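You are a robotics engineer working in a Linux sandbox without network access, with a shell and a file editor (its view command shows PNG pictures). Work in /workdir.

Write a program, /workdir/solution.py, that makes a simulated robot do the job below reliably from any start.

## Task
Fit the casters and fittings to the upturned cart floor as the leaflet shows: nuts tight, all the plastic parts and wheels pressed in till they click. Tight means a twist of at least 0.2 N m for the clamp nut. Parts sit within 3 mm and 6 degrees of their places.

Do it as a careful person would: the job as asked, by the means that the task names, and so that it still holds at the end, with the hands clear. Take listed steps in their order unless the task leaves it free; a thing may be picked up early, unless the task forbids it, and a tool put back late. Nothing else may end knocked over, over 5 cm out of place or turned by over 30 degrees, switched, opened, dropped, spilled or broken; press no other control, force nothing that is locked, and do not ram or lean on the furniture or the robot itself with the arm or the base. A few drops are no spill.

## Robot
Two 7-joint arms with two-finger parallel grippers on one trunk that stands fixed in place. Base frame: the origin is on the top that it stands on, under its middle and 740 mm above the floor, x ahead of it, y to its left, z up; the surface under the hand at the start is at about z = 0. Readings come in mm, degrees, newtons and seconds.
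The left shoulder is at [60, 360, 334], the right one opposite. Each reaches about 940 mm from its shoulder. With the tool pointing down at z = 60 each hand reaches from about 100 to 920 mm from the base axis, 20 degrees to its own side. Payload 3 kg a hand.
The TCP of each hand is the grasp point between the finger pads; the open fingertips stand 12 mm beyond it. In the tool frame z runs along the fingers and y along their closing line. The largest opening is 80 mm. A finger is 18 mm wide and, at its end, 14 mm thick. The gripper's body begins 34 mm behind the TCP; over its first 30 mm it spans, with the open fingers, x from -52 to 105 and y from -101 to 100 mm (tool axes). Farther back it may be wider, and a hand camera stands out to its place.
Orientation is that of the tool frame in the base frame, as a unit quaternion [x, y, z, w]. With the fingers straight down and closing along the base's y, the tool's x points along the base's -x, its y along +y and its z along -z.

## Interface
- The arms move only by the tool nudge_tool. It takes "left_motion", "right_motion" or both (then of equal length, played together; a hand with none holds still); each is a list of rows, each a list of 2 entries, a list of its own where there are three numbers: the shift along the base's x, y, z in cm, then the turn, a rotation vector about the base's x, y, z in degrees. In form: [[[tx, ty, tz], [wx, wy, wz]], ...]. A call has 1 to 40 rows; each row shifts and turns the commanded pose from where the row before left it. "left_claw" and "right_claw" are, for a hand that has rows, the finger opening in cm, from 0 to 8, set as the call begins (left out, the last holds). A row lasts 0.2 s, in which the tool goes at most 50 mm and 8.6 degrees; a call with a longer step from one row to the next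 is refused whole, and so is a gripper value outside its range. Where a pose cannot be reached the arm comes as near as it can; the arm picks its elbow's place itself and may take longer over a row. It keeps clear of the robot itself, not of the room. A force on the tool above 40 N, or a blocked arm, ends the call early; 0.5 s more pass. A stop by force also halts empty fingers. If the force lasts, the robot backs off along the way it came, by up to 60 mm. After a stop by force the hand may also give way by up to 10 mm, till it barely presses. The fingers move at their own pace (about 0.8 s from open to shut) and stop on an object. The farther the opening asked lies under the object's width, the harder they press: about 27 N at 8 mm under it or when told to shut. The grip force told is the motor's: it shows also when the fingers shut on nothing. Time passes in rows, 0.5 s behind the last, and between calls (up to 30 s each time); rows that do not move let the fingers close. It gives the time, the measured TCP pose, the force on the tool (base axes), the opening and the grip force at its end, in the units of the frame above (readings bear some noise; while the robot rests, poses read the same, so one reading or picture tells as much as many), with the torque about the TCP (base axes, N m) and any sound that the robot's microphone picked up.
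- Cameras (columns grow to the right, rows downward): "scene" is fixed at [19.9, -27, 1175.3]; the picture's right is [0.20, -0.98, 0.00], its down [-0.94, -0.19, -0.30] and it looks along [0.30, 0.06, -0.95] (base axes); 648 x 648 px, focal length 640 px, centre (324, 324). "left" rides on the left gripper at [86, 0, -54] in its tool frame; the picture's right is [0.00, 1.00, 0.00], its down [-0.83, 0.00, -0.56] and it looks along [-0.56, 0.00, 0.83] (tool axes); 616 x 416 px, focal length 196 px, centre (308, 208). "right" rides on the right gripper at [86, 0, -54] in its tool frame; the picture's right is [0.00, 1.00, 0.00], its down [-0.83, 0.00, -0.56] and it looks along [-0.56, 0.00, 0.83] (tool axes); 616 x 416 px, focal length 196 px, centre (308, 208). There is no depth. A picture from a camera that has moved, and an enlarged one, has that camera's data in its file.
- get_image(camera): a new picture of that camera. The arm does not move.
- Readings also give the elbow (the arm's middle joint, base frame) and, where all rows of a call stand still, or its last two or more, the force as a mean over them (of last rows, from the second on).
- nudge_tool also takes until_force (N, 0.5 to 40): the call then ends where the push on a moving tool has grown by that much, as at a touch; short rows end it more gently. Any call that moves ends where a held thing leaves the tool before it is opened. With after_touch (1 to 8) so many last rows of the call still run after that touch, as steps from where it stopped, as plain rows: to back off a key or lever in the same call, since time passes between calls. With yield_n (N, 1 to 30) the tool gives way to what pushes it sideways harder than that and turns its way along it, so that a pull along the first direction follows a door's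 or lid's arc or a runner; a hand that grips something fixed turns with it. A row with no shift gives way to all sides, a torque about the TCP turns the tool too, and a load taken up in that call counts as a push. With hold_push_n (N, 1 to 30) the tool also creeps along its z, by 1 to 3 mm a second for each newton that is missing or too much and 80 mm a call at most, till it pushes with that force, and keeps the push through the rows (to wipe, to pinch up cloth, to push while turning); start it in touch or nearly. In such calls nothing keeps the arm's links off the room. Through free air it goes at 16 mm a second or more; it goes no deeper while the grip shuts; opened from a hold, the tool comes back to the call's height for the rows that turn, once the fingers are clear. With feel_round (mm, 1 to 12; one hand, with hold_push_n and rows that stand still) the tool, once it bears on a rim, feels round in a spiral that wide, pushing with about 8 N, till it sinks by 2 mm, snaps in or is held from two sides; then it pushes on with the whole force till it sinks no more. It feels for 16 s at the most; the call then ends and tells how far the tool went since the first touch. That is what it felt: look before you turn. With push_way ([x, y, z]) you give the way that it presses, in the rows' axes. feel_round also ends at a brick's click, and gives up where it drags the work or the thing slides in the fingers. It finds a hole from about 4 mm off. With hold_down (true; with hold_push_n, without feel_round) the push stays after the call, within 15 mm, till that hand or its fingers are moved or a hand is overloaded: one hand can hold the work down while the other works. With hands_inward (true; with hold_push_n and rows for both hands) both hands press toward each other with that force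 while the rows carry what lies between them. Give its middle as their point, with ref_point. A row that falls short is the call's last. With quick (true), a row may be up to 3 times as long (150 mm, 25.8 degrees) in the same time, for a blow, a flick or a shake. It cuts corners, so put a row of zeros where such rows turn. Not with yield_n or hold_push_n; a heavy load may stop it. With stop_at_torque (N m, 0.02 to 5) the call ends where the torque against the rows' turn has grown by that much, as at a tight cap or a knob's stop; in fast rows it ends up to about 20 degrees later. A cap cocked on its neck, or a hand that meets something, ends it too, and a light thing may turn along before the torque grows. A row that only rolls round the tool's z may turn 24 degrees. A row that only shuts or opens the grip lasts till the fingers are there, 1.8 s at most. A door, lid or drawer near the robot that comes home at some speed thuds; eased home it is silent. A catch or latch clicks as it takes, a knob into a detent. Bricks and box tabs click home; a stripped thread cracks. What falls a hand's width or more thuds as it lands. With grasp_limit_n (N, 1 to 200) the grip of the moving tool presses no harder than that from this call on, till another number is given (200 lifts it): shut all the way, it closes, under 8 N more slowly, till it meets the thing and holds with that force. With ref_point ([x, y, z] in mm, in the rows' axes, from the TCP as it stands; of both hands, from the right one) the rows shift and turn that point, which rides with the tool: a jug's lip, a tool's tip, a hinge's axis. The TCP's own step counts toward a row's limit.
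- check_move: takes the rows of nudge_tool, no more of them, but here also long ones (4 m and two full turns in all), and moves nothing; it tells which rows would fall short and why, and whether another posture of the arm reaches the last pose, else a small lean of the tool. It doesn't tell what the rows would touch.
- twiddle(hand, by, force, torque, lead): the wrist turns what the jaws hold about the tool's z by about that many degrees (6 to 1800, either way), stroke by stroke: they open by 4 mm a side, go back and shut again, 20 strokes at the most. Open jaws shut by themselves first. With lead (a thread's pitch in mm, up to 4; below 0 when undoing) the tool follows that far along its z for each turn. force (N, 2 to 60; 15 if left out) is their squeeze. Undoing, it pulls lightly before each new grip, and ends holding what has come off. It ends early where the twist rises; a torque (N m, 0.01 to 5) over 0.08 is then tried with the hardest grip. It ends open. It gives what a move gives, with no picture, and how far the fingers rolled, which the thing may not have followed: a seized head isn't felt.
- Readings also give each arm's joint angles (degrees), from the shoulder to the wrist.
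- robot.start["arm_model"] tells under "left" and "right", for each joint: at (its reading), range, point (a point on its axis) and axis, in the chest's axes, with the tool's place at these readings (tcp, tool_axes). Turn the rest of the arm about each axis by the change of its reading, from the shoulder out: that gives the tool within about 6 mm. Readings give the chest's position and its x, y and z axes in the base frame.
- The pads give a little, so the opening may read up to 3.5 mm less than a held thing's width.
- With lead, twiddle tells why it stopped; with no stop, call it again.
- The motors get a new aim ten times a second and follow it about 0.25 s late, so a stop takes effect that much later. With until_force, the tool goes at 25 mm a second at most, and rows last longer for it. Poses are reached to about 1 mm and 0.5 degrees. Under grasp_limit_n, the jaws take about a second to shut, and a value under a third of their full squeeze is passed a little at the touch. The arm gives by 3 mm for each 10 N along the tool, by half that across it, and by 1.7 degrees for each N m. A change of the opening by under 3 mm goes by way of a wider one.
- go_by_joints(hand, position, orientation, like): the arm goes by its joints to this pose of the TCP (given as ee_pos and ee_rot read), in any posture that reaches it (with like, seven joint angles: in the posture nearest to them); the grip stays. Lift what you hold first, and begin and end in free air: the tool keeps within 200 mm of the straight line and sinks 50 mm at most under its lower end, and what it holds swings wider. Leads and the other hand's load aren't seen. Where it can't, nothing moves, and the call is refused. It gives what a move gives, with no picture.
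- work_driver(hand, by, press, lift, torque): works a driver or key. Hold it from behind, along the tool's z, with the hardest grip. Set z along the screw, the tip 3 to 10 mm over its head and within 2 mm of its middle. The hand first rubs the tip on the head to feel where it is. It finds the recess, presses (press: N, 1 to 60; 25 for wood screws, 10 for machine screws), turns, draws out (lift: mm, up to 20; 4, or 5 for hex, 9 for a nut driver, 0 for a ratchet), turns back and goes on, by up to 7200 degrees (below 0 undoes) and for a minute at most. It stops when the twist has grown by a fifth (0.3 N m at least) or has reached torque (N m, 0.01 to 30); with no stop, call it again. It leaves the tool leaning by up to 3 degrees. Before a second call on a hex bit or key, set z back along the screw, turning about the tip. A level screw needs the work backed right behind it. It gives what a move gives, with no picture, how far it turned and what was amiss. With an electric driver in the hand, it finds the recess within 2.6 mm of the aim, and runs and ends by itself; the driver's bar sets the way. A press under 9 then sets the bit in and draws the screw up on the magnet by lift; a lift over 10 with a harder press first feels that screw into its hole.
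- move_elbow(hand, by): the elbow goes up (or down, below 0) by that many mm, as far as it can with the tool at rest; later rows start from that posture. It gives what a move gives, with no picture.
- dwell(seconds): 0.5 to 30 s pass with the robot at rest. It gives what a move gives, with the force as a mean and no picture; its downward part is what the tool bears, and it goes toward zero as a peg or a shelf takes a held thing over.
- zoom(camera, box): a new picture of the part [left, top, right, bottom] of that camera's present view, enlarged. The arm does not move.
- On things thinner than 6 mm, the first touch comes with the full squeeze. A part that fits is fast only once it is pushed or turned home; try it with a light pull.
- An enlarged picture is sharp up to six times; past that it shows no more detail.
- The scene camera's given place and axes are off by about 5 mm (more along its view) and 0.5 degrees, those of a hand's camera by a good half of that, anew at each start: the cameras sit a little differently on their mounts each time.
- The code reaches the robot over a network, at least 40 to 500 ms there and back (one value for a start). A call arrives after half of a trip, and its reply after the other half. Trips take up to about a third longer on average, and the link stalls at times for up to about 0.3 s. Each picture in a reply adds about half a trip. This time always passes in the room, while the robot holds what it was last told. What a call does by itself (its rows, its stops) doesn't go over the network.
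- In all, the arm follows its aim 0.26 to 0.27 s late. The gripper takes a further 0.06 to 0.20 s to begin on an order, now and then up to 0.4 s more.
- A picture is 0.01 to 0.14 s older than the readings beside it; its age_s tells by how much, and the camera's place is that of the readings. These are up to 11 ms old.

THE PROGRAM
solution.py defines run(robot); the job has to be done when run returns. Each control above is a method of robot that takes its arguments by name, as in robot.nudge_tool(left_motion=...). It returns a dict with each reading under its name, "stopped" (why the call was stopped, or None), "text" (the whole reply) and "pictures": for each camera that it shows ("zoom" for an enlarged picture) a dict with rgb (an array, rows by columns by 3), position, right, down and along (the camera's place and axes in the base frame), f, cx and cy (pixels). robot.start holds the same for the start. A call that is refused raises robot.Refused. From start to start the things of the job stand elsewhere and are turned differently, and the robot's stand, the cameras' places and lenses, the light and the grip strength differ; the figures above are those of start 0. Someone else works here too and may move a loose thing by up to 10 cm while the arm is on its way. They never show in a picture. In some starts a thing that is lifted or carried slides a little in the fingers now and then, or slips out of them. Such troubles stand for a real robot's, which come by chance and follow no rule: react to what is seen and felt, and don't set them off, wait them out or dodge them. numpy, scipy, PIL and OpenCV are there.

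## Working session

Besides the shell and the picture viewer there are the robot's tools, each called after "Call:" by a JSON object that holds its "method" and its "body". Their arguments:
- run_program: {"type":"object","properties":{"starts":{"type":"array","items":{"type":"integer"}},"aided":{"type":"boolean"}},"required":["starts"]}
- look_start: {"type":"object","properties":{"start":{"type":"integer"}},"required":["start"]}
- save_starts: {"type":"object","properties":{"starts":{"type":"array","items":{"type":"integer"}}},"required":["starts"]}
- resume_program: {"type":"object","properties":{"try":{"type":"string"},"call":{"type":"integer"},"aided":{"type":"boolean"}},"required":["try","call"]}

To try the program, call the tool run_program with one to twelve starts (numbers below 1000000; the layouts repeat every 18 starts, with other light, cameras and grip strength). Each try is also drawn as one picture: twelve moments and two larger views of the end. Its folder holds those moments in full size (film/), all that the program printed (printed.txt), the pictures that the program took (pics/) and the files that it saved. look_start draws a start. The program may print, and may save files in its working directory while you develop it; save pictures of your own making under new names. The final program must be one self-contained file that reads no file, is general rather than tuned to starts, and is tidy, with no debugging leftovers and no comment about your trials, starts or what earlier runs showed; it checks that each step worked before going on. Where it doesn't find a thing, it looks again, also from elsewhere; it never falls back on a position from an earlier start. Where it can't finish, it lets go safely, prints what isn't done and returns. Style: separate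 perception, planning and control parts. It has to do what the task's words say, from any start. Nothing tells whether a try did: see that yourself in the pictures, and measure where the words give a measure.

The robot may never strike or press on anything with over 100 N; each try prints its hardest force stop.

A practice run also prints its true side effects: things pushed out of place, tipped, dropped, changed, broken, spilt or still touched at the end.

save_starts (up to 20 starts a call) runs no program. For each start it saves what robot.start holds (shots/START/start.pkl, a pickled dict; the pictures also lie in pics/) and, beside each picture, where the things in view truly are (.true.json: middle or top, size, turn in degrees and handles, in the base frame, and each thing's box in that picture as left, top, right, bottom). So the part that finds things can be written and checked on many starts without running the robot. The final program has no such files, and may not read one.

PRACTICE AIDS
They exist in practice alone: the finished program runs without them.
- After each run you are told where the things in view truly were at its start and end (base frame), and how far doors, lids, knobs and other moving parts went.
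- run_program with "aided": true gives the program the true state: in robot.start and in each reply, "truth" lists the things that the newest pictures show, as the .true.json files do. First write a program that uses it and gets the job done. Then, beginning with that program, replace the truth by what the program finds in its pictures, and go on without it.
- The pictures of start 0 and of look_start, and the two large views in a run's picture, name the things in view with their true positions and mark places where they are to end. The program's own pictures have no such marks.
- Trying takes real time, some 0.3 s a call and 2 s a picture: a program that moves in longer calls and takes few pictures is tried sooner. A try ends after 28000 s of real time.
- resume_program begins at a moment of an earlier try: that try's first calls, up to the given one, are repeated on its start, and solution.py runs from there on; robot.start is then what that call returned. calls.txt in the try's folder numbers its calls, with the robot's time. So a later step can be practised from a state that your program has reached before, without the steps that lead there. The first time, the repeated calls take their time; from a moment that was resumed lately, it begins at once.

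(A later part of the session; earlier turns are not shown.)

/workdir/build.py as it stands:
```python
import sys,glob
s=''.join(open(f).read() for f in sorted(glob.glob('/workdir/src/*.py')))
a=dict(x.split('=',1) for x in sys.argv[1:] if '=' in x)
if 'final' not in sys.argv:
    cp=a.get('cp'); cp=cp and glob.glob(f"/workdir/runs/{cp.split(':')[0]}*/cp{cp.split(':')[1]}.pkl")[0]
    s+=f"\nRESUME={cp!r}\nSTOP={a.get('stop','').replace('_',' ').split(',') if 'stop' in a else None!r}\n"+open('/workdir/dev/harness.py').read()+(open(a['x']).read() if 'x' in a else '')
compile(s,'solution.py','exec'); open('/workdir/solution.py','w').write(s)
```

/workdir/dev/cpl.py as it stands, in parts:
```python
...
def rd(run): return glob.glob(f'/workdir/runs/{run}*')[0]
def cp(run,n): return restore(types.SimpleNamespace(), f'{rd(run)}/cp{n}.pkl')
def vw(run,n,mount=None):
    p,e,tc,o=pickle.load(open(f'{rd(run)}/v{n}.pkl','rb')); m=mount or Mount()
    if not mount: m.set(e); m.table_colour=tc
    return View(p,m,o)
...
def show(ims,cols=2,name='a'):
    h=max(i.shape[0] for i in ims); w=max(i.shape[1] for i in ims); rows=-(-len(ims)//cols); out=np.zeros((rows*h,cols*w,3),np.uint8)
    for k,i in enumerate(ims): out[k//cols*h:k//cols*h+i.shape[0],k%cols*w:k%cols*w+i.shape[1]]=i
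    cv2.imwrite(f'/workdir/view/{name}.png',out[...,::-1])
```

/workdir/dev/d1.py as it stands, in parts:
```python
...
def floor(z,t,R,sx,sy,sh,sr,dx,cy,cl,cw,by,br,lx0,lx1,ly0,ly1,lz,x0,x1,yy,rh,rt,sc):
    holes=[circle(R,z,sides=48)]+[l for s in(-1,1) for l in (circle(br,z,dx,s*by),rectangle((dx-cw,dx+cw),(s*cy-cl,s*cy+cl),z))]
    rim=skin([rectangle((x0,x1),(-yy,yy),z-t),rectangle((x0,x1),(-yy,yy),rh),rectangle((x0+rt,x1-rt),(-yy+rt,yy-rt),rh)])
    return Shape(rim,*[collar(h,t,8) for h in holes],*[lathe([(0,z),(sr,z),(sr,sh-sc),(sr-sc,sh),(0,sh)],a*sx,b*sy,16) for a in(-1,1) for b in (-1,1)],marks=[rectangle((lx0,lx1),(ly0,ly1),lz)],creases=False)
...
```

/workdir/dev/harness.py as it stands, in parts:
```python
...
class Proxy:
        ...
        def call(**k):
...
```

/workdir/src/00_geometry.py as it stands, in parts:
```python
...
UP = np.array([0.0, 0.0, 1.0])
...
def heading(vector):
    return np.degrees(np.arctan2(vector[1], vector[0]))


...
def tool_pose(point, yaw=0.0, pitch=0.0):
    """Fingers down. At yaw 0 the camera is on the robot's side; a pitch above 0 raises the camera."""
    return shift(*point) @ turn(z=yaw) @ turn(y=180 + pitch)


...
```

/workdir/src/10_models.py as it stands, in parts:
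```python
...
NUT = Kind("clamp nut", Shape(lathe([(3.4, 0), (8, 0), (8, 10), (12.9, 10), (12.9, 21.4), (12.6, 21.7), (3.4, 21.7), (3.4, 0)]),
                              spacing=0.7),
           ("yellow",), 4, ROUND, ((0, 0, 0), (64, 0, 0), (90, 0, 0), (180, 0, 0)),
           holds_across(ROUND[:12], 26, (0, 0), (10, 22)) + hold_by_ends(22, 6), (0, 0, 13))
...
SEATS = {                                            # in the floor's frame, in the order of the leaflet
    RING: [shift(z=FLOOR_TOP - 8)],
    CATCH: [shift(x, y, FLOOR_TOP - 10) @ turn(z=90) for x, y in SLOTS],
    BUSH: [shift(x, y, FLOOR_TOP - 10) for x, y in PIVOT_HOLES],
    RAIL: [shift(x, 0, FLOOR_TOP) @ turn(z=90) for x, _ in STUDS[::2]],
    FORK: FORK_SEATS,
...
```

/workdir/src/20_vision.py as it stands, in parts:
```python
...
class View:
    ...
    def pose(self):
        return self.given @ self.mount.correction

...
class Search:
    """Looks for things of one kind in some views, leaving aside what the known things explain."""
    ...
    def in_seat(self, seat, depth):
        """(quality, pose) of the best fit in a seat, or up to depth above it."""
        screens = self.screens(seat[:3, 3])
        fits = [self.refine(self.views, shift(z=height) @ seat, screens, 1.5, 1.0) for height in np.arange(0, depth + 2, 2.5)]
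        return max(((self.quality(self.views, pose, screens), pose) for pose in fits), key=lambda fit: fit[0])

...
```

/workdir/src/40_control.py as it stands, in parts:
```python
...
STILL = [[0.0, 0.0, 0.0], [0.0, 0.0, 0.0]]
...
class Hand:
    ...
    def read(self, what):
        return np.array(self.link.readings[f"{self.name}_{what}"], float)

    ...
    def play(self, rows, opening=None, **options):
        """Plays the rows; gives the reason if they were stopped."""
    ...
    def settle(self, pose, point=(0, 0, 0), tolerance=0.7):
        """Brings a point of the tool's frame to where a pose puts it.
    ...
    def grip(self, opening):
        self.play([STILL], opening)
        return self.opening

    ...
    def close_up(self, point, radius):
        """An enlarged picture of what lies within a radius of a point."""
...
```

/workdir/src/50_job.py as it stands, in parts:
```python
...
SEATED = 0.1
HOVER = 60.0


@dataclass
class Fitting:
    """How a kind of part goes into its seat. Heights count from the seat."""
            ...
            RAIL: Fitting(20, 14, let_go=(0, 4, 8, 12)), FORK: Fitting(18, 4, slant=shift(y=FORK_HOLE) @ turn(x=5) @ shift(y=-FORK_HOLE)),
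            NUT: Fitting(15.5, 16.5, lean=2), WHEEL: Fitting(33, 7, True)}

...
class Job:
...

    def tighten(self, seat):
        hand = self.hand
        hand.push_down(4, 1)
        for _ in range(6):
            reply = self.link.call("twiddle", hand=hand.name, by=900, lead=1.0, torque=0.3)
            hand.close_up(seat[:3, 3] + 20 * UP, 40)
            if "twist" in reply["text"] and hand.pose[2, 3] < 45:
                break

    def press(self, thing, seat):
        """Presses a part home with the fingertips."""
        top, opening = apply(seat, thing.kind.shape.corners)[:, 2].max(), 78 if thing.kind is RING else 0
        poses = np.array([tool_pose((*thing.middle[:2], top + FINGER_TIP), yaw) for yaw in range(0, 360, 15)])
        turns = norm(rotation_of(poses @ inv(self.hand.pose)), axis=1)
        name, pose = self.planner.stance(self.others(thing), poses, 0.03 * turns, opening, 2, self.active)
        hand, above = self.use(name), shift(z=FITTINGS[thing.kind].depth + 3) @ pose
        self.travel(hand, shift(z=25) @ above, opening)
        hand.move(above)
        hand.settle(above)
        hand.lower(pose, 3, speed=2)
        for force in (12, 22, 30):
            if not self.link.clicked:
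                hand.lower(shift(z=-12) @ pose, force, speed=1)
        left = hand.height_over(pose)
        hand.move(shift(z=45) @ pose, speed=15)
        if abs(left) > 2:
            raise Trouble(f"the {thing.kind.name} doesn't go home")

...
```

```bash
cd /workdir; W=330 ./K 020 255 400 | cut -c1-330 | grep -v -E "CP|> look_at|= near"
```

```text
[255 t0] > fit caster fork@[434.2 293.7 19.9]L0,<left c7 w30 p6.0,6.0 o0 to(501.9,199.7,47.4 y-89.8 p0.0)>,(501.9,182.2,19.0 y0.2 p180.0)
[271 t498] > insert (501.9,182.2,19.0 y0.2 p180.0)
[277 t504] = in_hand caster fork q0.53 [-1.74 -0.11 -0.17 0.01 -0.11 0.02]
[280 t512] l 12 [ 0.08 0.18 -22.76] {uf: 3} (502.4,198.2,52.0 y-90.1 p4.5) F [-0.7, 1.1, -0.3] M [-0.01, 0.01, 0.0] w 30.0 TOUCH 12 
[281 t514] l 6 [ 0. 2.61 -4.3 ] {uf: 6} (502.6,200.1,49.1 y-89.8 p-0.2) F [0.9, -0.1, -0.8] M [0.01, 0.02, -0.04] w 30.0 
[284 t518] > fit caster fork@[311.4 265.7 19.9]L0,<right c23 w30 p3.5,6.0 o0 to(502.5,-15.3,47.4 y90.2 p0.0)>,(502.4,10.2,19.0 y-179.8 p180.0)
[300 t554] > insert (502.4,10.2,19.0 y-179.8 p180.0)
[306 t563] = in_hand caster fork q0.56 [-0.88 -0.01 -0.31 -0.02 -0.06 0.01]
[311 t572] r 12 [ 0.18 0.11 -22.49] {uf: 3} (502.9,-13.9,69.7 y89.9 p5.1) F [0.2, 0.3, -0.2] M [0.0, -0.03, 0.02] w 30.0 TOUCH 3 ( 
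[312 t575] r 8 [0. 0. 0.] {hold_push_n: 4, yield_n: 1} (503.1,-13.6,64.0 y90.1 p4.5) F [-0.6, -1.6, 2.1] M [0.13, -0.05, 0.05] w 30.0 
[313 t580] r 2 [0. 0. 0.] {hold_push_n: 5, feel_round: 3} (501.7,-15.1,47.2 y88.7 p6.5) F [-1.1, -0.4, 0.6] M [0.01, -0.01, -0.02] w 30.0 stopped in row 2 (right hand): it sank and bears again, or is held from two sides; the commanded pose is now the measured one the right tool went since the first touch: [-1.5, -1.4, -16.6] {th
[314 t582] r 6 [-0.1 -2.79 -4.82] {uf: 6} (501.5,-15.6,47.9 y88.9 p4.6) F [0.4, 0.2, 0.4] M [-0.04, 0.01, 0.0] w 30.0 TOUCH 4 ( 
[317 t586] > fit caster fork@[194.9 192.8 19.9]L0,<right c26 w30 p6.0,6.0 o0 to(351.9,199.3,47.4 y90.2 p0.0)>,(351.9,181.8,19.0 y0.2 p180.0)
[329 t610] > insert (351.9,181.8,19.0 y0.2 p180.0)
[335 t620] = in_hand caster fork q0.67 [ 0.55 -0.03 -0.35 -0.03 0.56 -0.01]
[338 t627] r 12 [ -0.05 -0.5 -23.11] {uf: 3} (352.2,196.6,53.0 y90.2 p-5.4) F [-0.6, -0.6, 0.0] M [-0.07, -0.02, 0.01] w 29.9 TOUCH 12 
[339 t629] r 5 [-0. 2.64 -4.17] {uf: 6} (351.8,199.4,49.7 y90.2 p-0.8) F [1.4, -0.9, -1.5] M [-0.01, 0.0, 0.01] w 29.9 
[342 t634] > fit caster fork@[239.8 428.3 19.9]L0,<left c30 w30 p6.0,6.0 o0 to(352.5,-5.6,47.2 y90.2 p50.0)>,(352.4,9.8,19.0 y-179.8 p180.0)
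[356 t659] > insert (352.4,9.8,19.0 y-179.8 p180.0)
[362 t666] = in_hand caster fork q0.62 [ 0.03 -0.04 -0.04 0. 0.4 0.08]
[365 t674] l 12 [ 0.14 -0.44 -23.27] {uf: 3} (352.5,-2.7,51.1 y90.5 p54.8) F [-0.2, -0.1, -1.1] M [0.04, 0.04, -0.01] w 29.8 TOUCH 12 
[366 t676] l 5 [ 0.03 -2.63 -3.93] {uf: 6} (352.8,-4.7,47.3 y90.2 p49.8) F [-0.1, 0.3, -0.9] M [0.0, -0.03, 0.0] w 29.8 
[369 t680] > fit clamp nut@[ 566.1 -211.4 10.9]L0,<left c4 w26 p6.0,6.0 o0 to(502.0,151.2,46.9 y-119.8 p0.0)>,(502.0,151.2,21.5 y0.2 p180.0)
[370 t680] check left left hand would fall short: row 1 (row 1: joint 5, 6 at its end (1 is at the shoulder); short by 11.0 mm and 8.0 degrees; another posture of the arm reaches the last pose)
[385 t718] > insert (502.0,151.2,21.5 y0.2 p180.0)
[391 t726] = in_hand clamp nut q0.72 [-0.99 -0.16 0.28 0.02 0.46 0.01]
[395 t733] l 11 [ -0.2 -0. -21.53] {uf: 3} (503.7,152.2,62.6 y-119.8 p-0.5) F [0.3, 0.4, 0.9] M [0.0, -0.06, 0.04] w 24.9 TOUCH 4 ( 
[395 t733] > tighten (502.0,151.2,21.5 y0.2 p180.0)
[396 t735] l 5 [0. 0. 0.] {hold_push_n: 4} (503.8,152.0,62.6 y-119.8 p-0.5) F [-0.7, 1.0, 3.4] M [-0.03, 0.02, 0.0] w 24.9 
[397 t798] twidd l 0 {hand: left, by: 900, lead: 1.0, torque: 0.3} (502.3,151.5,56.4 y-120.5 p-0.1) F [-0.1, 0.0, 0.1] M [-0.01, 0.01, -0.01] w 40.2 fingers rolled: 900.0 | strokes: 7 {fingers rolled: 900.0, strokes: 7}
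[399 t860] twidd l 0 {hand: left, by: 900, lead: 1.0, torque: 0.3} (502.0,150.8,55.1 y-121.1 p-0.5) F [-0.3, -0.6, 0.0] M [0.03, 0.0, -0.01] w 39.0 fingers rolled: 900.0 | strokes: 7 {fingers rolled: 900.0, strokes: 7}
```

View /workdir/runs/020_start2/film.png

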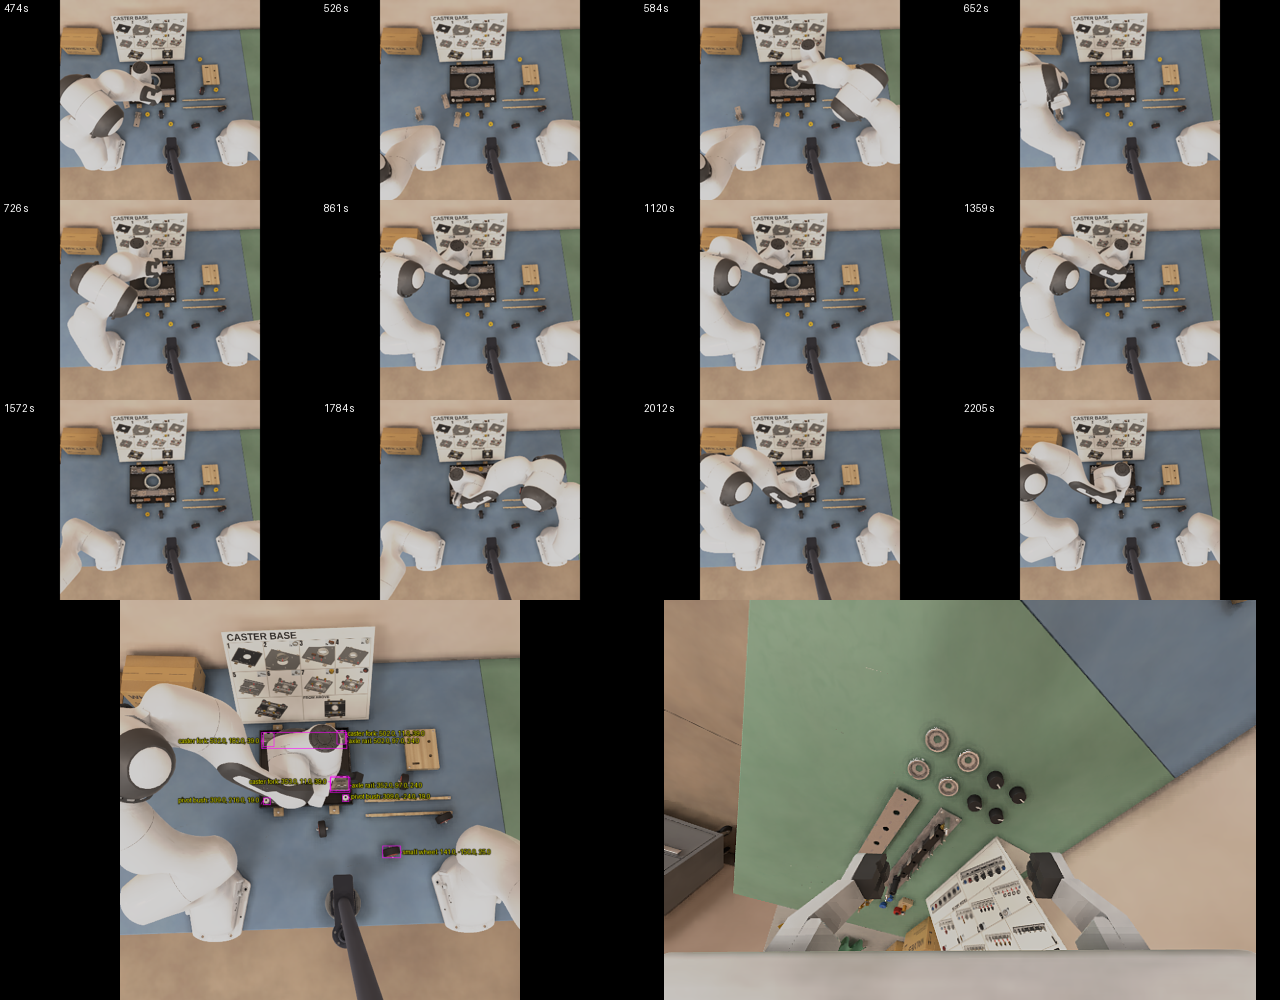

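```bash
cd /workdir; W=330 ./K 020 400 | cut -c1-330 | grep -v -E "CP|> look_at|= near" | sed -E 's/\{hand: (left|right), by: 900, lead: 1.0, torque: 0.3\}//; s/\{fingers.*//'
```

```text
[401 t940] twidd l 0  (501.9,150.9,52.8 y-133.3 p-0.2) F [0.1, -0.4, -0.7] M [0.01, 0.01, 0.02] w 39.5 the twist at the wrist rose to the torque asked for fingers rolled: 863.0 | strokes: 8 | stopped: the twist at the wrist rose to the torque asked for 
[403 t969] twidd l 0  (501.6,150.9,54.2 y-136.5 p-0.3) F [0.2, -0.1, 0.1] M [0.02, 0.05, 0.02] w 37.5 the twist at the wrist rose to the torque asked for fingers rolled: 181.0 | strokes: 4 | stopped: the twist at the wrist rose to the torque asked for 
[405 t1044] twidd l 0  (502.0,151.2,54.2 y-136.9 p-0.9) F [0.2, -0.6, 0.1] M [-0.02, 0.01, 0.02] w 37.5 fingers rolled: 900.0 | strokes: 8 
[407 t1120] twidd l 0  (503.9,152.5,54.5 y-137.2 p-0.7) F [0.6, 0.8, -0.2] M [0.01, -0.03, -0.02] w 37.8 fingers rolled: 900.0 | strokes: 8 
[411 t1124] = in_seat (502.0,151.2,21.5 y0.2 p180.0),15.50 -> [0.81,(502.7,151.7,23.7 y0.2 p180.0)]
[411 t1124] > fit clamp nut@[157.5 -5.2 10.8]L0,<left c9 w26 p6.0,6.0 o0 to(502.3,41.2,46.9 y-119.8 p0.0)>,(502.3,41.2,21.5 y0.2 p180.0)
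[424 t1149] > insert (502.3,41.2,21.5 y0.2 p180.0)
[430 t1157] = in_hand clamp nut q0.70 [-1.34 -0.1 -0.43 0.01 -0.17 0. ]
[433 t1164] l 11 [ -0.24 -0.02 -21.02] {uf: 3} (502.8,41.7,57.2 y-119.9 p0.1) F [-1.5, 0.4, -0.1] M [-0.03, 0.04, 0.01] w 25.2 TOUCH 6 ( 
[433 t1164] > tighten (502.3,41.2,21.5 y0.2 p180.0)
[434 t1165] l 5 [0. 0. 0.] {hold_push_n: 4} (502.5,41.8,53.4 y-120.0 p0.1) F [-5.6, 2.5, 6.0] M [0.06, 0.07, 0.0] w 25.2 
[435 t1227] twidd l 0  (502.0,40.8,49.9 y-119.9 p0.4) F [-0.2, 0.2, -0.4] M [0.0, 0.01, -0.01] w 40.3 fingers rolled: 900.0 | strokes: 7 
[437 t1290] twidd l 0  (501.9,41.0,49.1 y-120.4 p0.6) F [0.0, 1.0, 0.6] M [0.02, -0.02, -0.02] w 40.3 fingers rolled: 900.0 | strokes: 7 
[439 t1359] twidd l 0  (502.3,41.2,51.7 y-120.4 p0.5) F [-0.1, 0.5, 0.4] M [0.01, -0.01, 0.0] w 39.5 fingers rolled: 900.0 | strokes: 7 
[441 t1422] twidd l 0  (502.0,43.0,54.2 y90.8 p-1.1) F [0.2, -0.7, -0.5] M [0.02, -0.03, 0.01] w 37.1 fingers rolled: 870.0 | strokes: 6 
[443 t1486] twidd l 0  (502.1,42.1,54.1 y91.0 p-1.1) F [0.2, 0.4, -0.3] M [-0.01, 0.0, 0.01] w 38.3 fingers rolled: 900.0 | strokes: 6 
[445 t1551] twidd l 0  (502.1,42.4,54.4 y91.3 p-1.7) F [-0.2, -0.4, -0.6] M [-0.02, 0.01, -0.01] w 38.2 fingers rolled: 900.0 | strokes: 6 
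[449 t1556] = in_seat (502.3,41.2,21.5 y0.2 p180.0),15.50 -> [0.79,(502.0,40.1,23.5 y0.0 p180.0)]
[449 t1556] > fit clamp nut@[221.3 131. 10.9]L0,<right c18 w26 p6.0,6.0 o0 to(352.0,150.8,46.9 y45.2 p0.0)>,(352.0,150.8,21.5 y0.2 p180.0)
[467 t1598] > insert (352.0,150.8,21.5 y0.2 p180.0)
[473 t1604] = in_hand clamp nut q0.73 [-1.24 -0.08 -0.58 0.02 -0.4 -0. ]
[476 t1611] r 11 [ -0.04 -0.08 -20.37] {uf: 3} (351.3,150.4,53.0 y45.1 p0.1) F [0.0, -0.8, -0.3] M [-0.02, -0.01, 0.01] w 23.9 TOUCH 8 ( 
[476 t1611] > tighten (352.0,150.8,21.5 y0.2 p180.0)
[477 t1613] r 5 [0. 0. 0.] {hold_push_n: 4} (351.3,150.4,52.9 y45.2 p0.3) F [-2.6, -2.1, 3.6] M [-0.03, 0.04, -0.01] w 23.4 
[478 t1675] twidd r 0  (352.2,151.1,49.9 y44.7 p0.7) F [1.0, -0.6, 0.6] M [-0.02, -0.02, 0.0] w 37.5 fingers rolled: 900.0 | strokes: 7 
[480 t1738] twidd r 0  (351.9,151.1,46.4 y44.2 p1.7) F [0.1, 0.5, -0.4] M [0.0, 0.02, 0.0] w 37.5 fingers rolled: 900.0 | strokes: 7 
[482 t1784] twidd r 0  (352.3,151.6,44.9 y67.5 p1.9) F [0.2, 0.2, 0.1] M [0.01, 0.01, -0.01] w 37.9 the twist at the wrist rose to the torque asked for fingers rolled: 384.0 | strokes: 6 | stopped: the twist at the wrist rose to the torque asked for 
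[486 t1788] = in_seat (352.0,150.8,21.5 y0.2 p180.0),15.50 -> [0.80,(352.0,149.8,23.4 y0.4 p180.0)]
[486 t1788] > fit clamp nut@[ 359.1 -294. 10.9]L0,<left c15 w26 p6.0,6.0 o0 to(352.3,40.8,46.9 y135.2 p0.0)>,(352.3,40.8,21.5 y0.2 p180.0)
[489 t1798] check left left hand would fall short: row 1 (row 1: joint 4, 7 at its end (1 is at the shoulder); short by 396.0 mm and 44.0 degrees; another posture of the arm reaches the last pose)
[500 t1820] > insert (352.3,40.8,21.5 y0.2 p180.0)
[506 t1828] = in_hand clamp nut q0.52 [-0.13 -0.11 -0.42 0.01 -0.07 -0.01]
[508 t1832] l 11 [ 0.44 0.22 -20.82] {uf: 3} (352.6,40.7,62.0 y135.3 p-0.0) F [0.2, 0.4, 1.2] M [-0.01, 0.02, 0.02] w 25.3 TOUCH 4 ( 
[508 t1832] > tighten (352.3,40.8,21.5 y0.2 p180.0)
[509 t1834] l 5 [0. 0. 0.] {hold_push_n: 4} (352.1,40.9,58.9 y135.3 p-0.0) F [-0.2, 0.9, -0.7] M [0.04, 0.02, 0.05] w 25.3 
[510 t1895] twidd l 0  (352.1,41.0,56.2 y134.6 p-0.3) F [-0.2, -0.1, 0.2] M [0.0, 0.0, -0.02] w 40.1 fingers rolled: 900.0 | strokes: 6 
[512 t1957] twidd l 0  (351.7,41.0,55.5 y134.3 p-0.3) F [0.1, 0.3, -0.8] M [0.0, -0.02, -0.05] w 39.5 fingers rolled: 900.0 | strokes: 6 
[514 t2012] twidd l 0  (351.6,40.8,54.5 y-160.4 p0.8) F [-0.8, 0.8, 0.1] M [0.01, -0.01, 0.01] w 37.0 it turns too hard, or the strokes slip, at about 0.18 N m fingers rolled: 500.0 | strokes: 5 | stopped: it turns too hard, or the strokes slip, at about 0.18 N m 
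[516 t2072] twidd l 0  (352.5,39.6,53.8 y77.4 p-0.9) F [-0.5, -0.2, -0.6] M [0.03, -0.02, 0.03] w 38.4 fingers rolled: 840.0 | strokes: 6 
[518 t2138] twidd l 0  (352.2,40.8,54.5 y-154.7 p0.3) F [-0.2, 0.5, 0.9] M [0.0, 0.02, -0.01] w 37.8 fingers rolled: 650.0 | strokes: 6 
[520 t2200] twidd l 0  (352.8,39.9,54.1 y73.9 p-0.1) F [1.3, 0.3, 0.4] M [-0.01, 0.0, 0.0] w 36.7 fingers rolled: 850.0 | strokes: 6 
[524 t2205] = in_seat (352.3,40.8,21.5 y0.2 p180.0),15.50 -> [0.78,(351.8,40.0,23.6 y0.1 p180.0)]
[524 t2205] mounts [array([ 1.34, -1.23, 1.56, 0.05, -0.06, -0.03]), array([ 0.97, 0.59, -4.12, 0.13, 0.06, 0.15])]
```

```bash
cd /workdir/dev; export OMP_NUM_THREADS=1; cat > t6.py <<'E'
from cpl import *
job=cp('020',[int(f.split('cp')[-1][:-4]) for f in sorted(glob.glob(rd('020')+'/cp*.pkl'))][-1])
seats=[job.floor@s for s in SEATS[NUT]]
ims=[]
for k,ns in enumerate(((398,400,402,404),(436,438,440,442),(479,481,483,483),(511,513,515,517))):
    for n in ns:
        v=vw('020',n); q,p=Search([v],NUT,[t for t in job.things if t.kind is not NUT]).in_seat(seats[k],15)
        ims.append(cv2.resize(v.rgb,None,fx=.55,fy=.55,interpolation=cv2.INTER_AREA))
show(ims,4)
E
python t6.py; grep -E "twidd" /workdir/runs/020*/calls.txt | head -5
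```

```text
= in_seat (502.0,151.2,21.5 y0.2 p180.0),15 -> [0.79,(502.0,151.3,26.2 y0.3 p180.0)]
= in_seat (502.0,151.2,21.5 y0.2 p180.0),15 -> [0.77,(502.0,151.4,23.7 y-0.0 p180.0)]
= in_seat (502.0,151.2,21.5 y0.2 p180.0),15 -> [0.79,(502.6,151.8,23.0 y0.0 p180.0)]
= in_seat (502.0,151.2,21.5 y0.2 p180.0),15 -> [0.78,(501.5,151.3,21.8 y0.0 p180.0)]
= in_seat (502.3,41.2,21.5 y0.2 p180.0),15 -> [0.55,(502.4,41.6,26.2 y-0.2 p180.0)]
= in_seat (502.3,41.2,21.5 y0.2 p180.0),15 -> [0.51,(501.9,41.4,23.6 y0.1 p180.0)]
= in_seat (502.3,41.2,21.5 y0.2 p180.0),15 -> [0.63,(501.6,41.0,22.0 y0.3 p180.0)]
= in_seat (502.3,41.2,21.5 y0.2 p180.0),15 -> [0.79,(502.2,41.8,21.5 y0.3 p180.0)]
= in_seat (352.0,150.8,21.5 y0.2 p180.0),15 -> [0.09,(353.0,151.7,24.8 y0.5 p180.0)]
= in_seat (352.0,150.8,21.5 y0.2 p180.0),15 -> [0.10,(353.0,151.5,21.9 y-0.1 p180.0)]
= in_seat (352.0,150.8,21.5 y0.2 p180.0),15 -> [0.03,(352.5,151.1,21.7 y0.2 p180.0)]
= in_seat (352.0,150.8,21.5 y0.2 p180.0),15 -> [0.03,(352.5,151.1,21.7 y0.2 p180.0)]
= in_seat (352.3,40.8,21.5 y0.2 p180.0),15 -> [0.32,(352.4,41.3,26.3 y0.1 p180.0)]
= in_seat (352.3,40.8,21.5 y0.2 p180.0),15 -> [0.40,(352.6,41.1,23.7 y0.4 p180.0)]
= in_seat (352.3,40.8,21.5 y0.2 p180.0),15 -> [0.24,(351.9,40.9,21.8 y0.6 p180.0)]
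= in_seat (352.3,40.8,21.5 y0.2 p180.0),15 -> [0.06,(352.2,41.4,21.9 y-0.2 p180.0)]
397 797.5 s twiddle
399 860.5 s twiddle
401 940.1 s twiddle
403 969.2 s twiddle
405 1044.2 s twiddle
```

View /workdir/view/a.png

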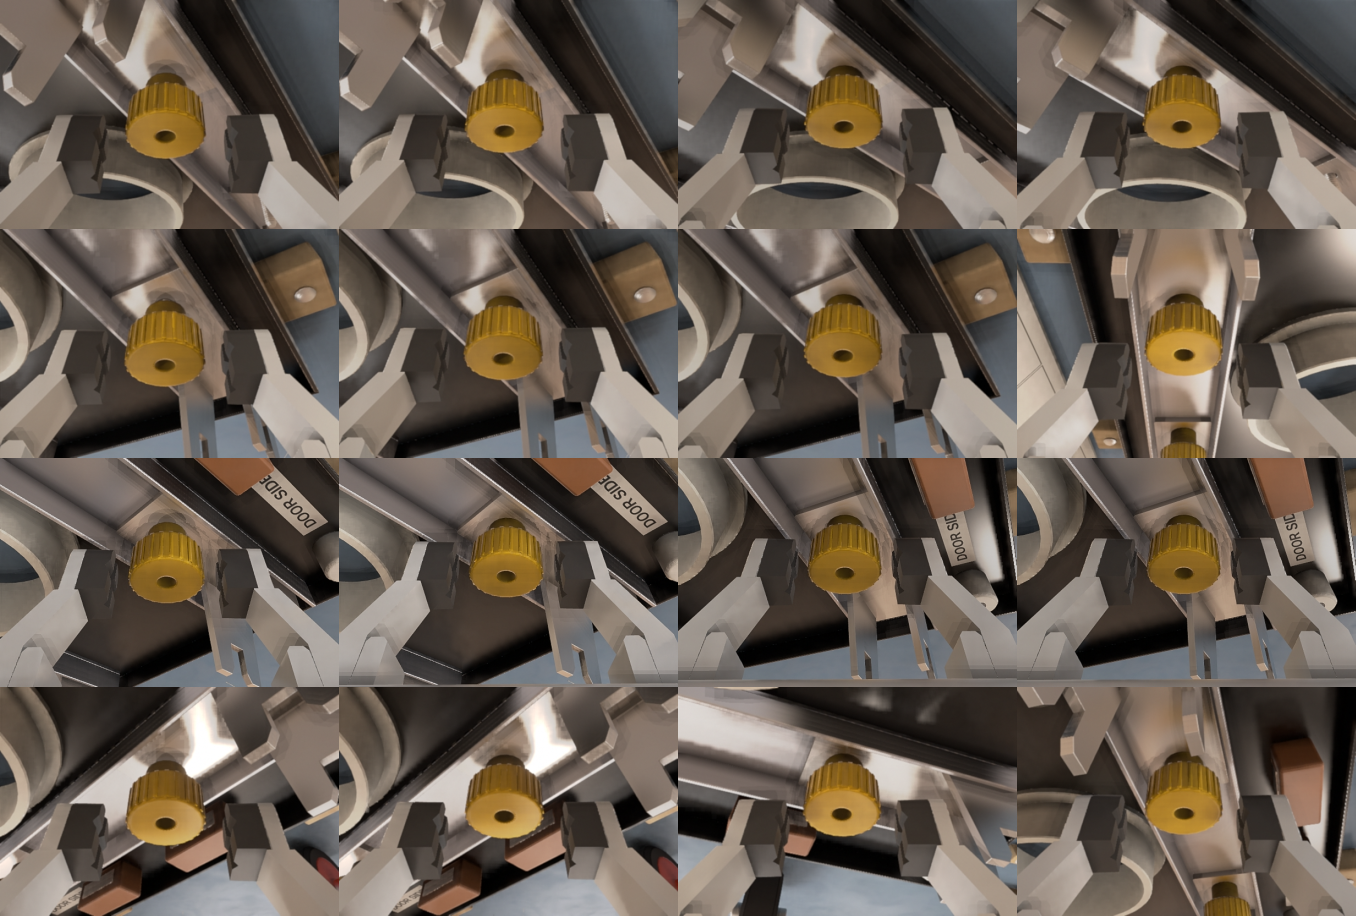

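```bash
cd /workdir; python - <<'E'
p='src/50_job.py'; s=open(p).read()
a=s.index("    def tighten"); b=s.index("    def press")
s=s[:a]+'''    def tighten(self, seat):
        """Screws down the nut that is between the fingers."""
        hand = self.hand
        for _ in range(8):
            hand.grip(38)
            hand.settle(tool_pose(seat[:3, 3] + NUT_GRIP * UP, heading(hand.pose[:3, 1]) - 90))
            stopped = self.link.call("twiddle", hand=hand.name, by=720, lead=NUT_PITCH, torque=NUT_TORQUE)["stopped"]
            if "torque asked for" in (stopped or ""):
                break
        hand.settle(tool_pose(seat[:3, 3] + NUT_GRIP * UP, heading(hand.pose[:3, 1]) - 90))
        hand.close_up(seat[:3, 3] + 12 * UP, 30)
        hand.grip(0)
        for _ in range(5):
            hand.play([[[0, 0, 0], [0, 0, -1.0]]] * 3 + [STILL] * 2)
            if abs(hand.read("moment")[2]) > 0.45:
                break

'''+s[b:]
s=s.replace("HOVER = 60.0\n","HOVER = 60.0\nNUT_PITCH, NUT_TORQUE, NUT_GRIP = 1.0, 0.35, 26.5    # the last is the height of the TCP over the nut's seat\n")
s=s.replace("NUT: Fitting(15.5, 16.5, lean=2)","NUT: Fitting(15.5, 11, lean=2)")
open(p,'w').write(s)
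E
python build.py cp=017_start2:255
```

```text
(no output)
```

Call:
{"method": "resume_program", "body": {"try": "017_start2", "call": 255}}

```text
start 2: the program ran to its end; ended at 2136 s after 410 calls; force stops 0; side effects: none; picture: runs/021_start2/film.png
truly, at the start (base frame, mm): axle rail middle [391.0, 520.0, 7.0], turned -90.0 degrees; axle rail middle [547.0, 497.0, 7.0], turned -109.0 degrees; caster fork middle [195.0, 193.0, 20.0], turned -102.0 degrees; caster fork middle [311.0, 266.0, 20.0], turned -75.0 degrees; caster fork middle [435.0, 293.0, 20.0], turned -44.0 degrees; caster fork middle [240.0, 428.0, 20.0], turned 106.0 degrees; canister ring middle [483.0, -98.0, 14.0], turned -91.0 degrees; door catch middle [370.0, -125.0, 13.0], turned -8.0 degrees; door catch middle [279.0, -424.0, 13.0], turned 81.0 degrees; pivot bush middle [453.0, -183.0, 12.0], turned 11.0 degrees; pivot bush middle [338.0, -404.0, 12.0], turned -143.0 degrees; clamp nut middle [158.0, -5.0, 11.0], turned 60.0 degrees; clamp nut middle [221.0, 131.0, 11.0], turned -58.0 degrees; clamp nut middle [359.0, -294.0, 11.0], turned 88.0 degrees; clamp nut middle [567.0, -212.0, 11.0], turned -2.0 degrees; small wheel middle [141.0, -150.0, 25.0], turned 10.0 degrees
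truly, at the end (base frame, mm): axle rail middle [502.0, 97.0, 24.0], turned -90.0 degrees; axle rail middle [352.0, 97.0, 24.0], turned 90.0 degrees; caster fork middle [353.0, 183.0, 39.0], turned -1.0 degrees; caster fork middle [502.0, 9.0, 39.0], turned -180.0 degrees; caster fork middle [502.0, 181.0, 39.0], turned 1.0 degrees; caster fork middle [352.0, 11.0, 39.0], turned -180.0 degrees; canister ring middle [427.0, 96.0, 23.0], turned -31.0 degrees; door catch middle [309.0, 132.0, 20.0], turned -90.0 degrees; door catch middle [309.0, 60.0, 20.0], turned 90.0 degrees; pivot bush middle [309.0, 216.0, 19.0], turned -79.0 degrees; pivot bush middle [309.0, -24.0, 19.0], turned -96.0 degrees; clamp nut middle [502.0, 41.0, 33.0], turned -24.0 degrees; clamp nut middle [352.0, 151.0, 33.0], turned -169.0 degrees; clamp nut middle [352.0, 41.0, 33.0], turned -42.0 degrees; clamp nut middle [502.0, 151.0, 33.0], turned -19.0 degrees; small wheel middle [141.0, -150.0, 25.0], turned 10.0 degrees
EXC Trouble('the wheel is not to be seen in its seat')
fitted 15 calls 665 sim 2135 real 1433
```

```bash
cd /workdir; W=260 ./K 021 365 | grep -v -E "CP|> look_at|= near|\] [lr] [0-9]+ \[[^]]*\] \{claw: 3.8" | sed -E 's/\{hand: (left|right), by: 720, lead: 1.0, torque: 0.35\}//; s/\{fingers.*//; s/the twist at the wrist rose to the torque asked for/ROSE/g'; W=200 ./L 021 | grep -E "\] [lr] 5 \[0. 0. 0.\] \("
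```

```text
[365 t683] = in_hand caster fork q0.59 [-0.1 -0.02 -0.27 -0.01 0.43 -0.05]
[368 t689] r 12 [ -0.12 -0.22 -23.2 ] {uf: 3} (352.1,196.5,65.8 y90.0 p-5.6) F [0.4, -0.4, -0.9] M [0.0, 0.05, 0.02] w 29.7 TOUCH 5 ( 
[369 t692] r 8 [0. 0. 0.] {hold_push_n: 4, yield_n: 1} (352.0,196.9,65.0 y89.9 p-5.3) F [-0.5, 0.0, 2.0] M [-0.18, 0.04, -0.02] w 29.7 
[370 t709] r 2 [0. 0. 0.] {hold_push_n: 5, feel_round: 3} (353.2,198.1,56.2 y91.4 p-4.8) F [-2.3, 3.5, 5.7] M [-0.19, 0.04, -0.07] w 29.7 the right tool went since the first touch: [1.2, 1.4, -8.9] {the right tool went since the first touch: [1.2, 1.4, -8.9]}
[375 t713] = in_hand caster fork q0.54 [ 1.21 -0.02 -3.71 0.01 12.03 -0.07]
[380 t723] r 12 [ 0.28 0.23 -23.1 ] {uf: 3} (351.5,196.1,65.7 y90.0 p-17.9) F [1.0, 0.7, 0.5] M [-0.01, 0.01, -0.03] w 29.7 TOUCH 5 ( 
[381 t725] r 8 [0. 0. 0.] {hold_push_n: 4, yield_n: 1} (351.6,195.7,65.4 y90.1 p-17.6) F [0.4, 1.5, 2.4] M [-0.16, 0.02, -0.02] w 29.7 
[382 t736] r 2 [0. 0. 0.] {hold_push_n: 5, feel_round: 3} (353.2,199.9,47.0 y89.9 p-20.9) F [0.3, -0.3, 0.2] M [0.08, 0.02, 0.0] w 29.7 stopped in row 2 (right hand): it sank and bears again, or is held from two sides; the commanded pose is now the measured on
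[383 t738] r 5 [ 0. 2.83 -3.93] {uf: 6} (353.4,200.3,47.5 y89.8 p-19.7) F [0.8, -1.2, -0.2] M [0.05, -0.02, 0.0] w 29.7 TOUCH 3 ( 
[386 t742] > fit caster fork@[239.8 428.3 19.9]L0,<left c30 w30 p6.0,6.0 o0 to(352.5,-5.6,47.2 y90.2 p50.0)>,(352.4,9.8,19.0 y-179.8 p180.0)
[400 t768] > insert (352.4,9.8,19.0 y-179.8 p180.0)
[406 t775] = in_hand caster fork q0.64 [-0.04 -0.13 0.16 -0. 0.16 0.08]
[410 t784] l 12 [ 0.25 -0.07 -23.23] {uf: 3} (352.4,-2.4,51.9 y90.3 p54.5) F [-0.9, -0.4, 0.4] M [0.08, -0.02, 0.0] w 29.9 TOUCH 12 
[411 t786] l 5 [-0.01 -2.62 -3.94] {uf: 6} (352.3,-4.1,48.3 y90.1 p50.0) F [0.3, 0.5, -0.9] M [0.0, 0.01, -0.01] w 29.9 
[414 t790] > fit clamp nut@[ 566.1 -211.4 10.9]L0,<left c4 w26 p6.0,6.0 o0 to(502.0,151.2,46.9 y-119.8 p0.0)>,(502.0,151.2,21.5 y0.2 p180.0)
[415 t790] check left left hand would fall short: row 1 (row 1: joint 5, 6 at its end (1 is at the shoulder); short by 11.0 mm and 8.0 degrees; another posture of the arm reaches the last pose)
[430 t825] > insert (502.0,151.2,21.5 y0.2 p180.0)
[436 t833] = in_hand clamp nut q0.69 [-0.82 -0.13 0.51 0.02 0.21 0.01]
[444 t846] l 11 [ 0.26 0.11 -20.59] {uf: 3} (503.0,151.6,62.4 y-119.7 p-0.0) F [-0.9, 0.0, 0.3] M [0.03, 0.0, 0.0] w 25.2 TOUCH 4 ( 
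[445 t848] l 8 [0. 0. 0.] {hold_push_n: 4, yield_n: 1} (501.9,151.1,54.1 y-119.7 p-0.0) F [-2.3, 0.5, 4.8] M [0.01, -0.01, 0.0] w 25.2 
[445 t848] > tighten (502.0,151.2,21.5 y0.2 p180.0)
[449 t906] twidd l 0  (501.6,150.4,46.4 y-120.5 p-0.2) F [-0.4, 0.7, -0.2] M [0.0, 0.0, -0.02] w 40.3 fingers rolled: 720.0 | strokes: 6 
[452 t961] twidd l 0  (502.1,151.1,45.2 y-120.4 p-0.0) F [0.5, 0.4, 0.4] M [0.0, -0.04, -0.03] w 39.8 fingers rolled: 720.0 | strokes: 6 
[456 t1016] twidd l 0  (502.2,151.3,47.4 y-121.4 p-0.2) F [-0.2, -0.1, -0.4] M [0.0, -0.02, -0.02] w 40.5 fingers rolled: 720.0 | strokes: 6 
[458 t1079] twidd l 0  (501.9,150.8,51.6 y-122.2 p-0.3) F [1.3, 0.1, -0.2] M [0.02, 0.02, 0.04] w 40.3 fingers rolled: 720.0 | strokes: 6 
[461 t1112] twidd l 0  (501.9,151.3,49.3 y-91.1 p-0.3) F [0.2, 0.0, 0.0] M [-0.02, 0.0, -0.02] w 38.8 ROSE fingers rolled: 208.0 | strokes: 4 | stopped: the twist at t
[472 t1128] = in_seat (502.0,151.2,21.5 y0.2 p180.0),15.50 -> [0.78,(502.1,152.4,23.5 y-0.1 p180.0)]
[472 t1128] > fit clamp nut@[157.5 -5.2 10.8]L0,<left c9 w26 p6.0,6.0 o0 to(502.3,41.2,46.9 y-119.8 p0.0)>,(502.3,41.2,21.5 y0.2 p180.0)
[486 t1154] > insert (502.3,41.2,21.5 y0.2 p180.0)
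[492 t1162] = in_hand clamp nut q0.70 [-2.92 -0.2 -0.14 0.03 -0.22 0.01]
[498 t1172] l 11 [ 0.23 -0. -21.03] {uf: 3} (503.7,44.0,61.7 y-120.0 p0.4) F [0.8, -0.1, 1.0] M [0.02, 0.0, -0.03] w 25.3 TOUCH 4 ( 
[499 t1174] l 8 [0. 0. 0.] {hold_push_n: 4, yield_n: 1} (503.5,44.2,61.7 y-120.0 p0.5) F [-0.8, -0.9, 2.9] M [-0.02, 0.03, 0.0] w 25.3 
[500 t1179] l 2 [0. 0. 0.] {hold_push_n: 5, feel_round: 3} (502.2,41.6,52.6 y-120.0 p-0.2) F [-0.9, 0.4, 0.7] M [-0.02, -0.03, 0.01] w 25.3 stopped in row 2 (left hand): it sank and bears again, or is held from two sides; the commanded pose is now the measured
[500 t1179] > tighten (502.3,41.2,21.5 y0.2 p180.0)
[504 t1235] twidd l 0  (501.8,41.0,46.5 y-120.3 p-0.3) F [-0.9, 0.1, -0.3] M [0.0, -0.01, 0.01] w 39.6 fingers rolled: 720.0 | strokes: 6 
[507 t1290] twidd l 0  (502.0,40.7,45.3 y-121.4 p0.4) F [-0.2, 0.7, 0.4] M [0.0, -0.01, 0.01] w 40.6 fingers rolled: 720.0 | strokes: 6 
[512 t1347] twidd l 0  (502.3,41.3,44.5 y-122.0 p-0.5) F [-1.0, -0.2, -0.5] M [0.02, 0.02, -0.01] w 40.7 fingers rolled: 720.0 | strokes: 6 
[515 t1416] twidd l 0  (501.9,40.9,51.9 y-176.7 p-0.6) F [0.5, 0.5, -0.1] M [-0.02, -0.01, 0.04] w 40.2 ROSE fingers rolled: 591.0 | strokes: 8 | stopped: the twist at
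[526 t1433] = in_seat (502.3,41.2,21.5 y0.2 p180.0),15.50 -> [0.83,(503.1,41.0,23.6 y0.8 p180.0)]
[526 t1433] > fit clamp nut@[221.2 131.1 10.9]L0,<right c18 w26 p6.0,6.0 o0 to(352.0,150.8,46.9 y45.2 p0.0)>,(352.0,150.8,21.5 y0.2 p180.0)
[541 t1468] > insert (352.0,150.8,21.5 y0.2 p180.0)
[547 t1476] = in_hand clamp nut q0.73 [-1.13 -0.01 0.14 -0.01 0.11 -0.01]
[550 t1483] r 11 [ -0.31 -0.24 -20.06] {uf: 3} (351.8,150.6,53.8 y45.0 p-0.1) F [-0.6, -0.4, 0.6] M [0.0, -0.02, 0.02] w 25.3 TOUCH 8 ( 
[550 t1483] > tighten (352.0,150.8,21.5 y0.2 p180.0)
[556 t1542] twidd r 0  (351.7,150.7,46.5 y44.6 p-0.3) F [-0.3, -0.4, 0.7] M [0.0, -0.01, 0.02] w 40.5 fingers rolled: 720.0 | strokes: 6 
[560 t1598] twidd r 0  (351.9,150.6,44.7 y43.8 p0.7) F [0.1, -0.8, 0.0] M [-0.01, 0.01, 0.04] w 40.2 fingers rolled: 720.0 | strokes: 6 
[563 t1653] twidd r 0  (351.9,150.6,45.7 y43.4 p0.0) F [-0.1, -0.4, -0.1] M [0.0, 0.02, -0.01] w 39.6 fingers rolled: 720.0 | strokes: 6 
[567 t1711] twidd r 0  (351.5,150.4,48.1 y40.2 p0.2) F [0.1, -0.1, 0.3] M [-0.01, -0.01, 0.0] w 37.7 ROSE fingers rolled: 540.0 | strokes: 6 | stopped: the twist at t
[577 t1726] = in_seat (352.0,150.8,21.5 y0.2 p180.0),15.50 -> [0.32,(352.5,150.9,21.7 y0.3 p180.0)]
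[577 t1726] > fit clamp nut@[ 359.1 -294. 10.9]L0,<left c15 w26 p6.0,6.0 o0 to(352.3,40.8,46.9 y135.2 p0.0)>,(352.3,40.8,21.5 y0.2 p180.0)
[580 t1736] check left left hand would fall short: row 1 (row 1: the arm would meet the robots body; short by 394.0 mm and 44.0 degrees; another posture of the arm reaches the last pose)
[594 t1762] > insert (352.3,40.8,21.5 y0.2 p180.0)
[600 t1769] = in_hand clamp nut q0.54 [-0.87 -0.15 0.03 0.01 0.07 0. ]
[606 t1779] l 11 [ -0.04 -0.25 -20.27] {uf: 3} (352.8,40.8,61.9 y135.3 p0.1) F [-0.7, 0.2, -0.2] M [0.05, -0.01, 0.02] w 25.1 TOUCH 4 ( 
[607 t1781] l 8 [0. 0. 0.] {hold_push_n: 4, yield_n: 1} (352.2,40.9,54.2 y135.3 p0.1) F [0.0, -0.7, 0.0] M [-0.05, 0.0, 0.04] w 25.1 
[607 t1781] > tighten (352.3,40.8,21.5 y0.2 p180.0)
[610 t1836] twidd l 0  (351.9,41.1,46.4 y135.0 p0.1) F [0.2, 0.1, -0.5] M [0.03, 0.02, -0.01] w 39.5 fingers rolled: 720.0 | strokes: 5 
[613 t1890] twidd l 0  (351.6,41.1,45.8 y134.8 p0.5) F [0.2, -0.5, 0.0] M [0.0, -0.04, -0.01] w 40.4 fingers rolled: 720.0 | strokes: 5 
[617 t1945] twidd l 0  (351.8,41.0,48.2 y134.4 p0.7) F [0.4, 0.3, -0.2] M [0.03, -0.01, 0.02] w 40.4 fingers rolled: 720.0 | strokes: 5 
[620 t2006] twidd l 0  (352.5,40.6,52.7 y134.8 p0.7) F [0.5, 0.0, -0.5] M [-0.01, 0.01, 0.04] w 39.4 fingers rolled: 720.0 | strokes: 5 
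[624 t2064] twidd l 0  (351.7,41.4,51.4 y118.0 p0.4) F [0.6, -0.7, 0.8] M [-0.01, 0.01, 0.01] w 39.5 ROSE fingers rolled: 575.0 | strokes: 5 | stopped: the twist at th
[635 t2083] = in_seat (352.3,40.8,21.5 y0.2 p180.0),15.50 -> [0.81,(352.0,41.4,21.6 y0.2 p180.0)]
[635 t2083] > fit wheel@[ 352.4 -205.4 24.9]L0,<left c8 w21 p6.0,6.0 o0 to(501.9,206.2,74.4 y-89.8 p-0.0)>,(501.9,206.2,50.5 y0.2 p-90.0)
[646 t2103] > insert (501.9,206.2,50.5 y0.2 p-90.0)
[651 t2112] = in_hand wheel q0.55 [-0.83 0.08 -0.05 -0.04 0.58 0.05]
[656 t2123] l 19 [ 0.19 0.34 -37.45] {uf: 6} (502.1,205.5,75.1 y-89.8 p-0.1) F [0.4, -3.0, 1.4] M [-0.04, -0.04, 0.01] w 20.5 TOUCH 19 {heard: snap}
[659 t2128] = in_seat (501.9,206.2,50.5 y0.2 p-90.0),33 -> [0.00,(502.2,205.9,55.5 y0.5 p-90.0)]
[665 t2135] = in_seat (501.9,206.2,50.5 y0.2 p-90.0),33 -> [0.00,(502.4,206.8,73.0 y0.2 p-90.0)]
[665 t2135] ! fit TROUBLE the wheel is not to be seen in its seat
[665 t2135] Traceback (most recent call last):
[665 t2135] mounts [array([ 1.34, -1.23, 1.56, 0.05, -0.06, -0.03]), array([ 0.97, 0.59, -4.12, 0.13, 0.06, 0.15])]
[465 t1117] l 5 [0. 0. 0.] (502.2,151.2,48.3 y-93.4 p-0.2) F [-0.4, 0.3, 0.3] M [-0.03, -0.2, 0.22] w 24.3 
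[466 t1119] l 5 [0. 0. 0.] (502.2,151.5,48.3 y-96.6 p-0.1) F [1.1, -1.3, -0.6] M [0.07, 0.04, 0.26] w 24.6 
[467 t1121] l 5 [0. 0. 0.] (502.3,151.5,48.3 y-99.7 p-0.2) F [-0.6, 0.6, 1.1] M [0.03, 0.08, 0.14] w 24.7 
[468 t1123] l 5 [0. 0. 0.] (502.4,151.6,48.6 y-102.7 p-0.3) F [0.9, -0.8, 0.1] M [-0.02, -0.11, 0.19] w 25.4 
[469 t1124] l 5 [0. 0. 0.] (502.4,151.6,48.6 y-105.7 p-0.2) F [-1.3, -0.1, 4.1] M [0.07, 0.1, 0.14] w 25.5 
[519 t1421] l 5 [0. 0. 0.] (502.3,41.0,47.8 y-179.0 p-0.1) F [0.9, -1.3, -0.6] M [-0.15, 0.02, 0.39] w 23.7 
[520 t1423] l 5 [0. 0. 0.] (502.3,41.0,47.7 y178.1 p-0.1) F [0.8, 0.9, -0.4] M [0.07, -0.06, 0.38] w 23.7 
[521 t1425] l 5 [0. 0. 0.] (502.3,41.0,47.7 y175.1 p0.0) F [0.2, -0.4, 0.4] M [0.1, -0.04, 0.18] w 24.2 
[522 t1427] l 5 [0. 0. 0.] (502.3,40.9,47.7 y172.1 p0.0) F [-0.4, -0.6, 0.5] M [-0.12, 0.11, 0.28] w 24.1 
[523 t1429] l 5 [0. 0. 0.] (502.5,40.9,47.7 y168.9 p0.0) F [1.5, -1.2, 0.2] M [-0.06, 0.07, 0.36] w 24.6 
[570 t1714] r 5 [0. 0. 0.] (351.6,150.4,48.1 y37.7 p0.2) F [-1.0, -0.8, 1.5] M [0.06, -0.04, 0.1] w 23.7 
[571 t1716] r 5 [0. 0. 0.] (351.5,150.4,48.1 y34.8 p0.1) F [0.8, 1.4, -0.8] M [0.23, 0.0, 0.27] w 23.7 
[572 t1718] r 5 [0. 0. 0.] (351.4,150.5,48.1 y31.8 p0.0) F [1.4, 2.3, 0.3] M [0.02, -0.01, 0.4] w 23.8 
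[573 t1720] r 5 [0. 0. 0.] (351.5,150.6,48.1 y28.8 p0.3) F [-1.4, -1.5, 2.7] M [-0.04, 0.09, 0.23] w 23.9 
[574 t1722] r 5 [0. 0. 0.] (351.3,150.6,48.0 y25.7 p0.1) F [0.6, 0.2, 0.5] M [0.17, 0.02, 0.21] w 24.5 
[628 t2070] l 5 [0. 0. 0.] (352.4,40.3,48.1 y115.5 p0.5) F [0.2, -1.0, 0.4] M [-0.02, -0.22, 0.39] w 23.5 
[629 t2072] l 5 [0. 0. 0.] (352.4,40.2,48.1 y112.4 p0.4) F [-0.7, -0.1, -0.4] M [0.01, 0.08, 0.28] w 23.9 
[630 t2073] l 5 [0. 0. 0.] (352.4,40.1,48.2 y109.4 p0.4) F [-2.0, -1.2, -0.2] M [0.06, 0.06, 0.31] w 24.2 
[631 t2076] l 5 [0. 0. 0.] (352.3,40.1,48.1 y106.4 p0.3) F [-1.1, 0.7, -2.3] M [0.01, -0.1, 0.1] w 24.3 
[632 t2078] l 5 [0. 0. 0.] (352.3,40.3,48.3 y103.4 p0.4) F [-1.8, -3.2, -2.3] M [-0.06, 0.09, 0.16] w 24.9 
```

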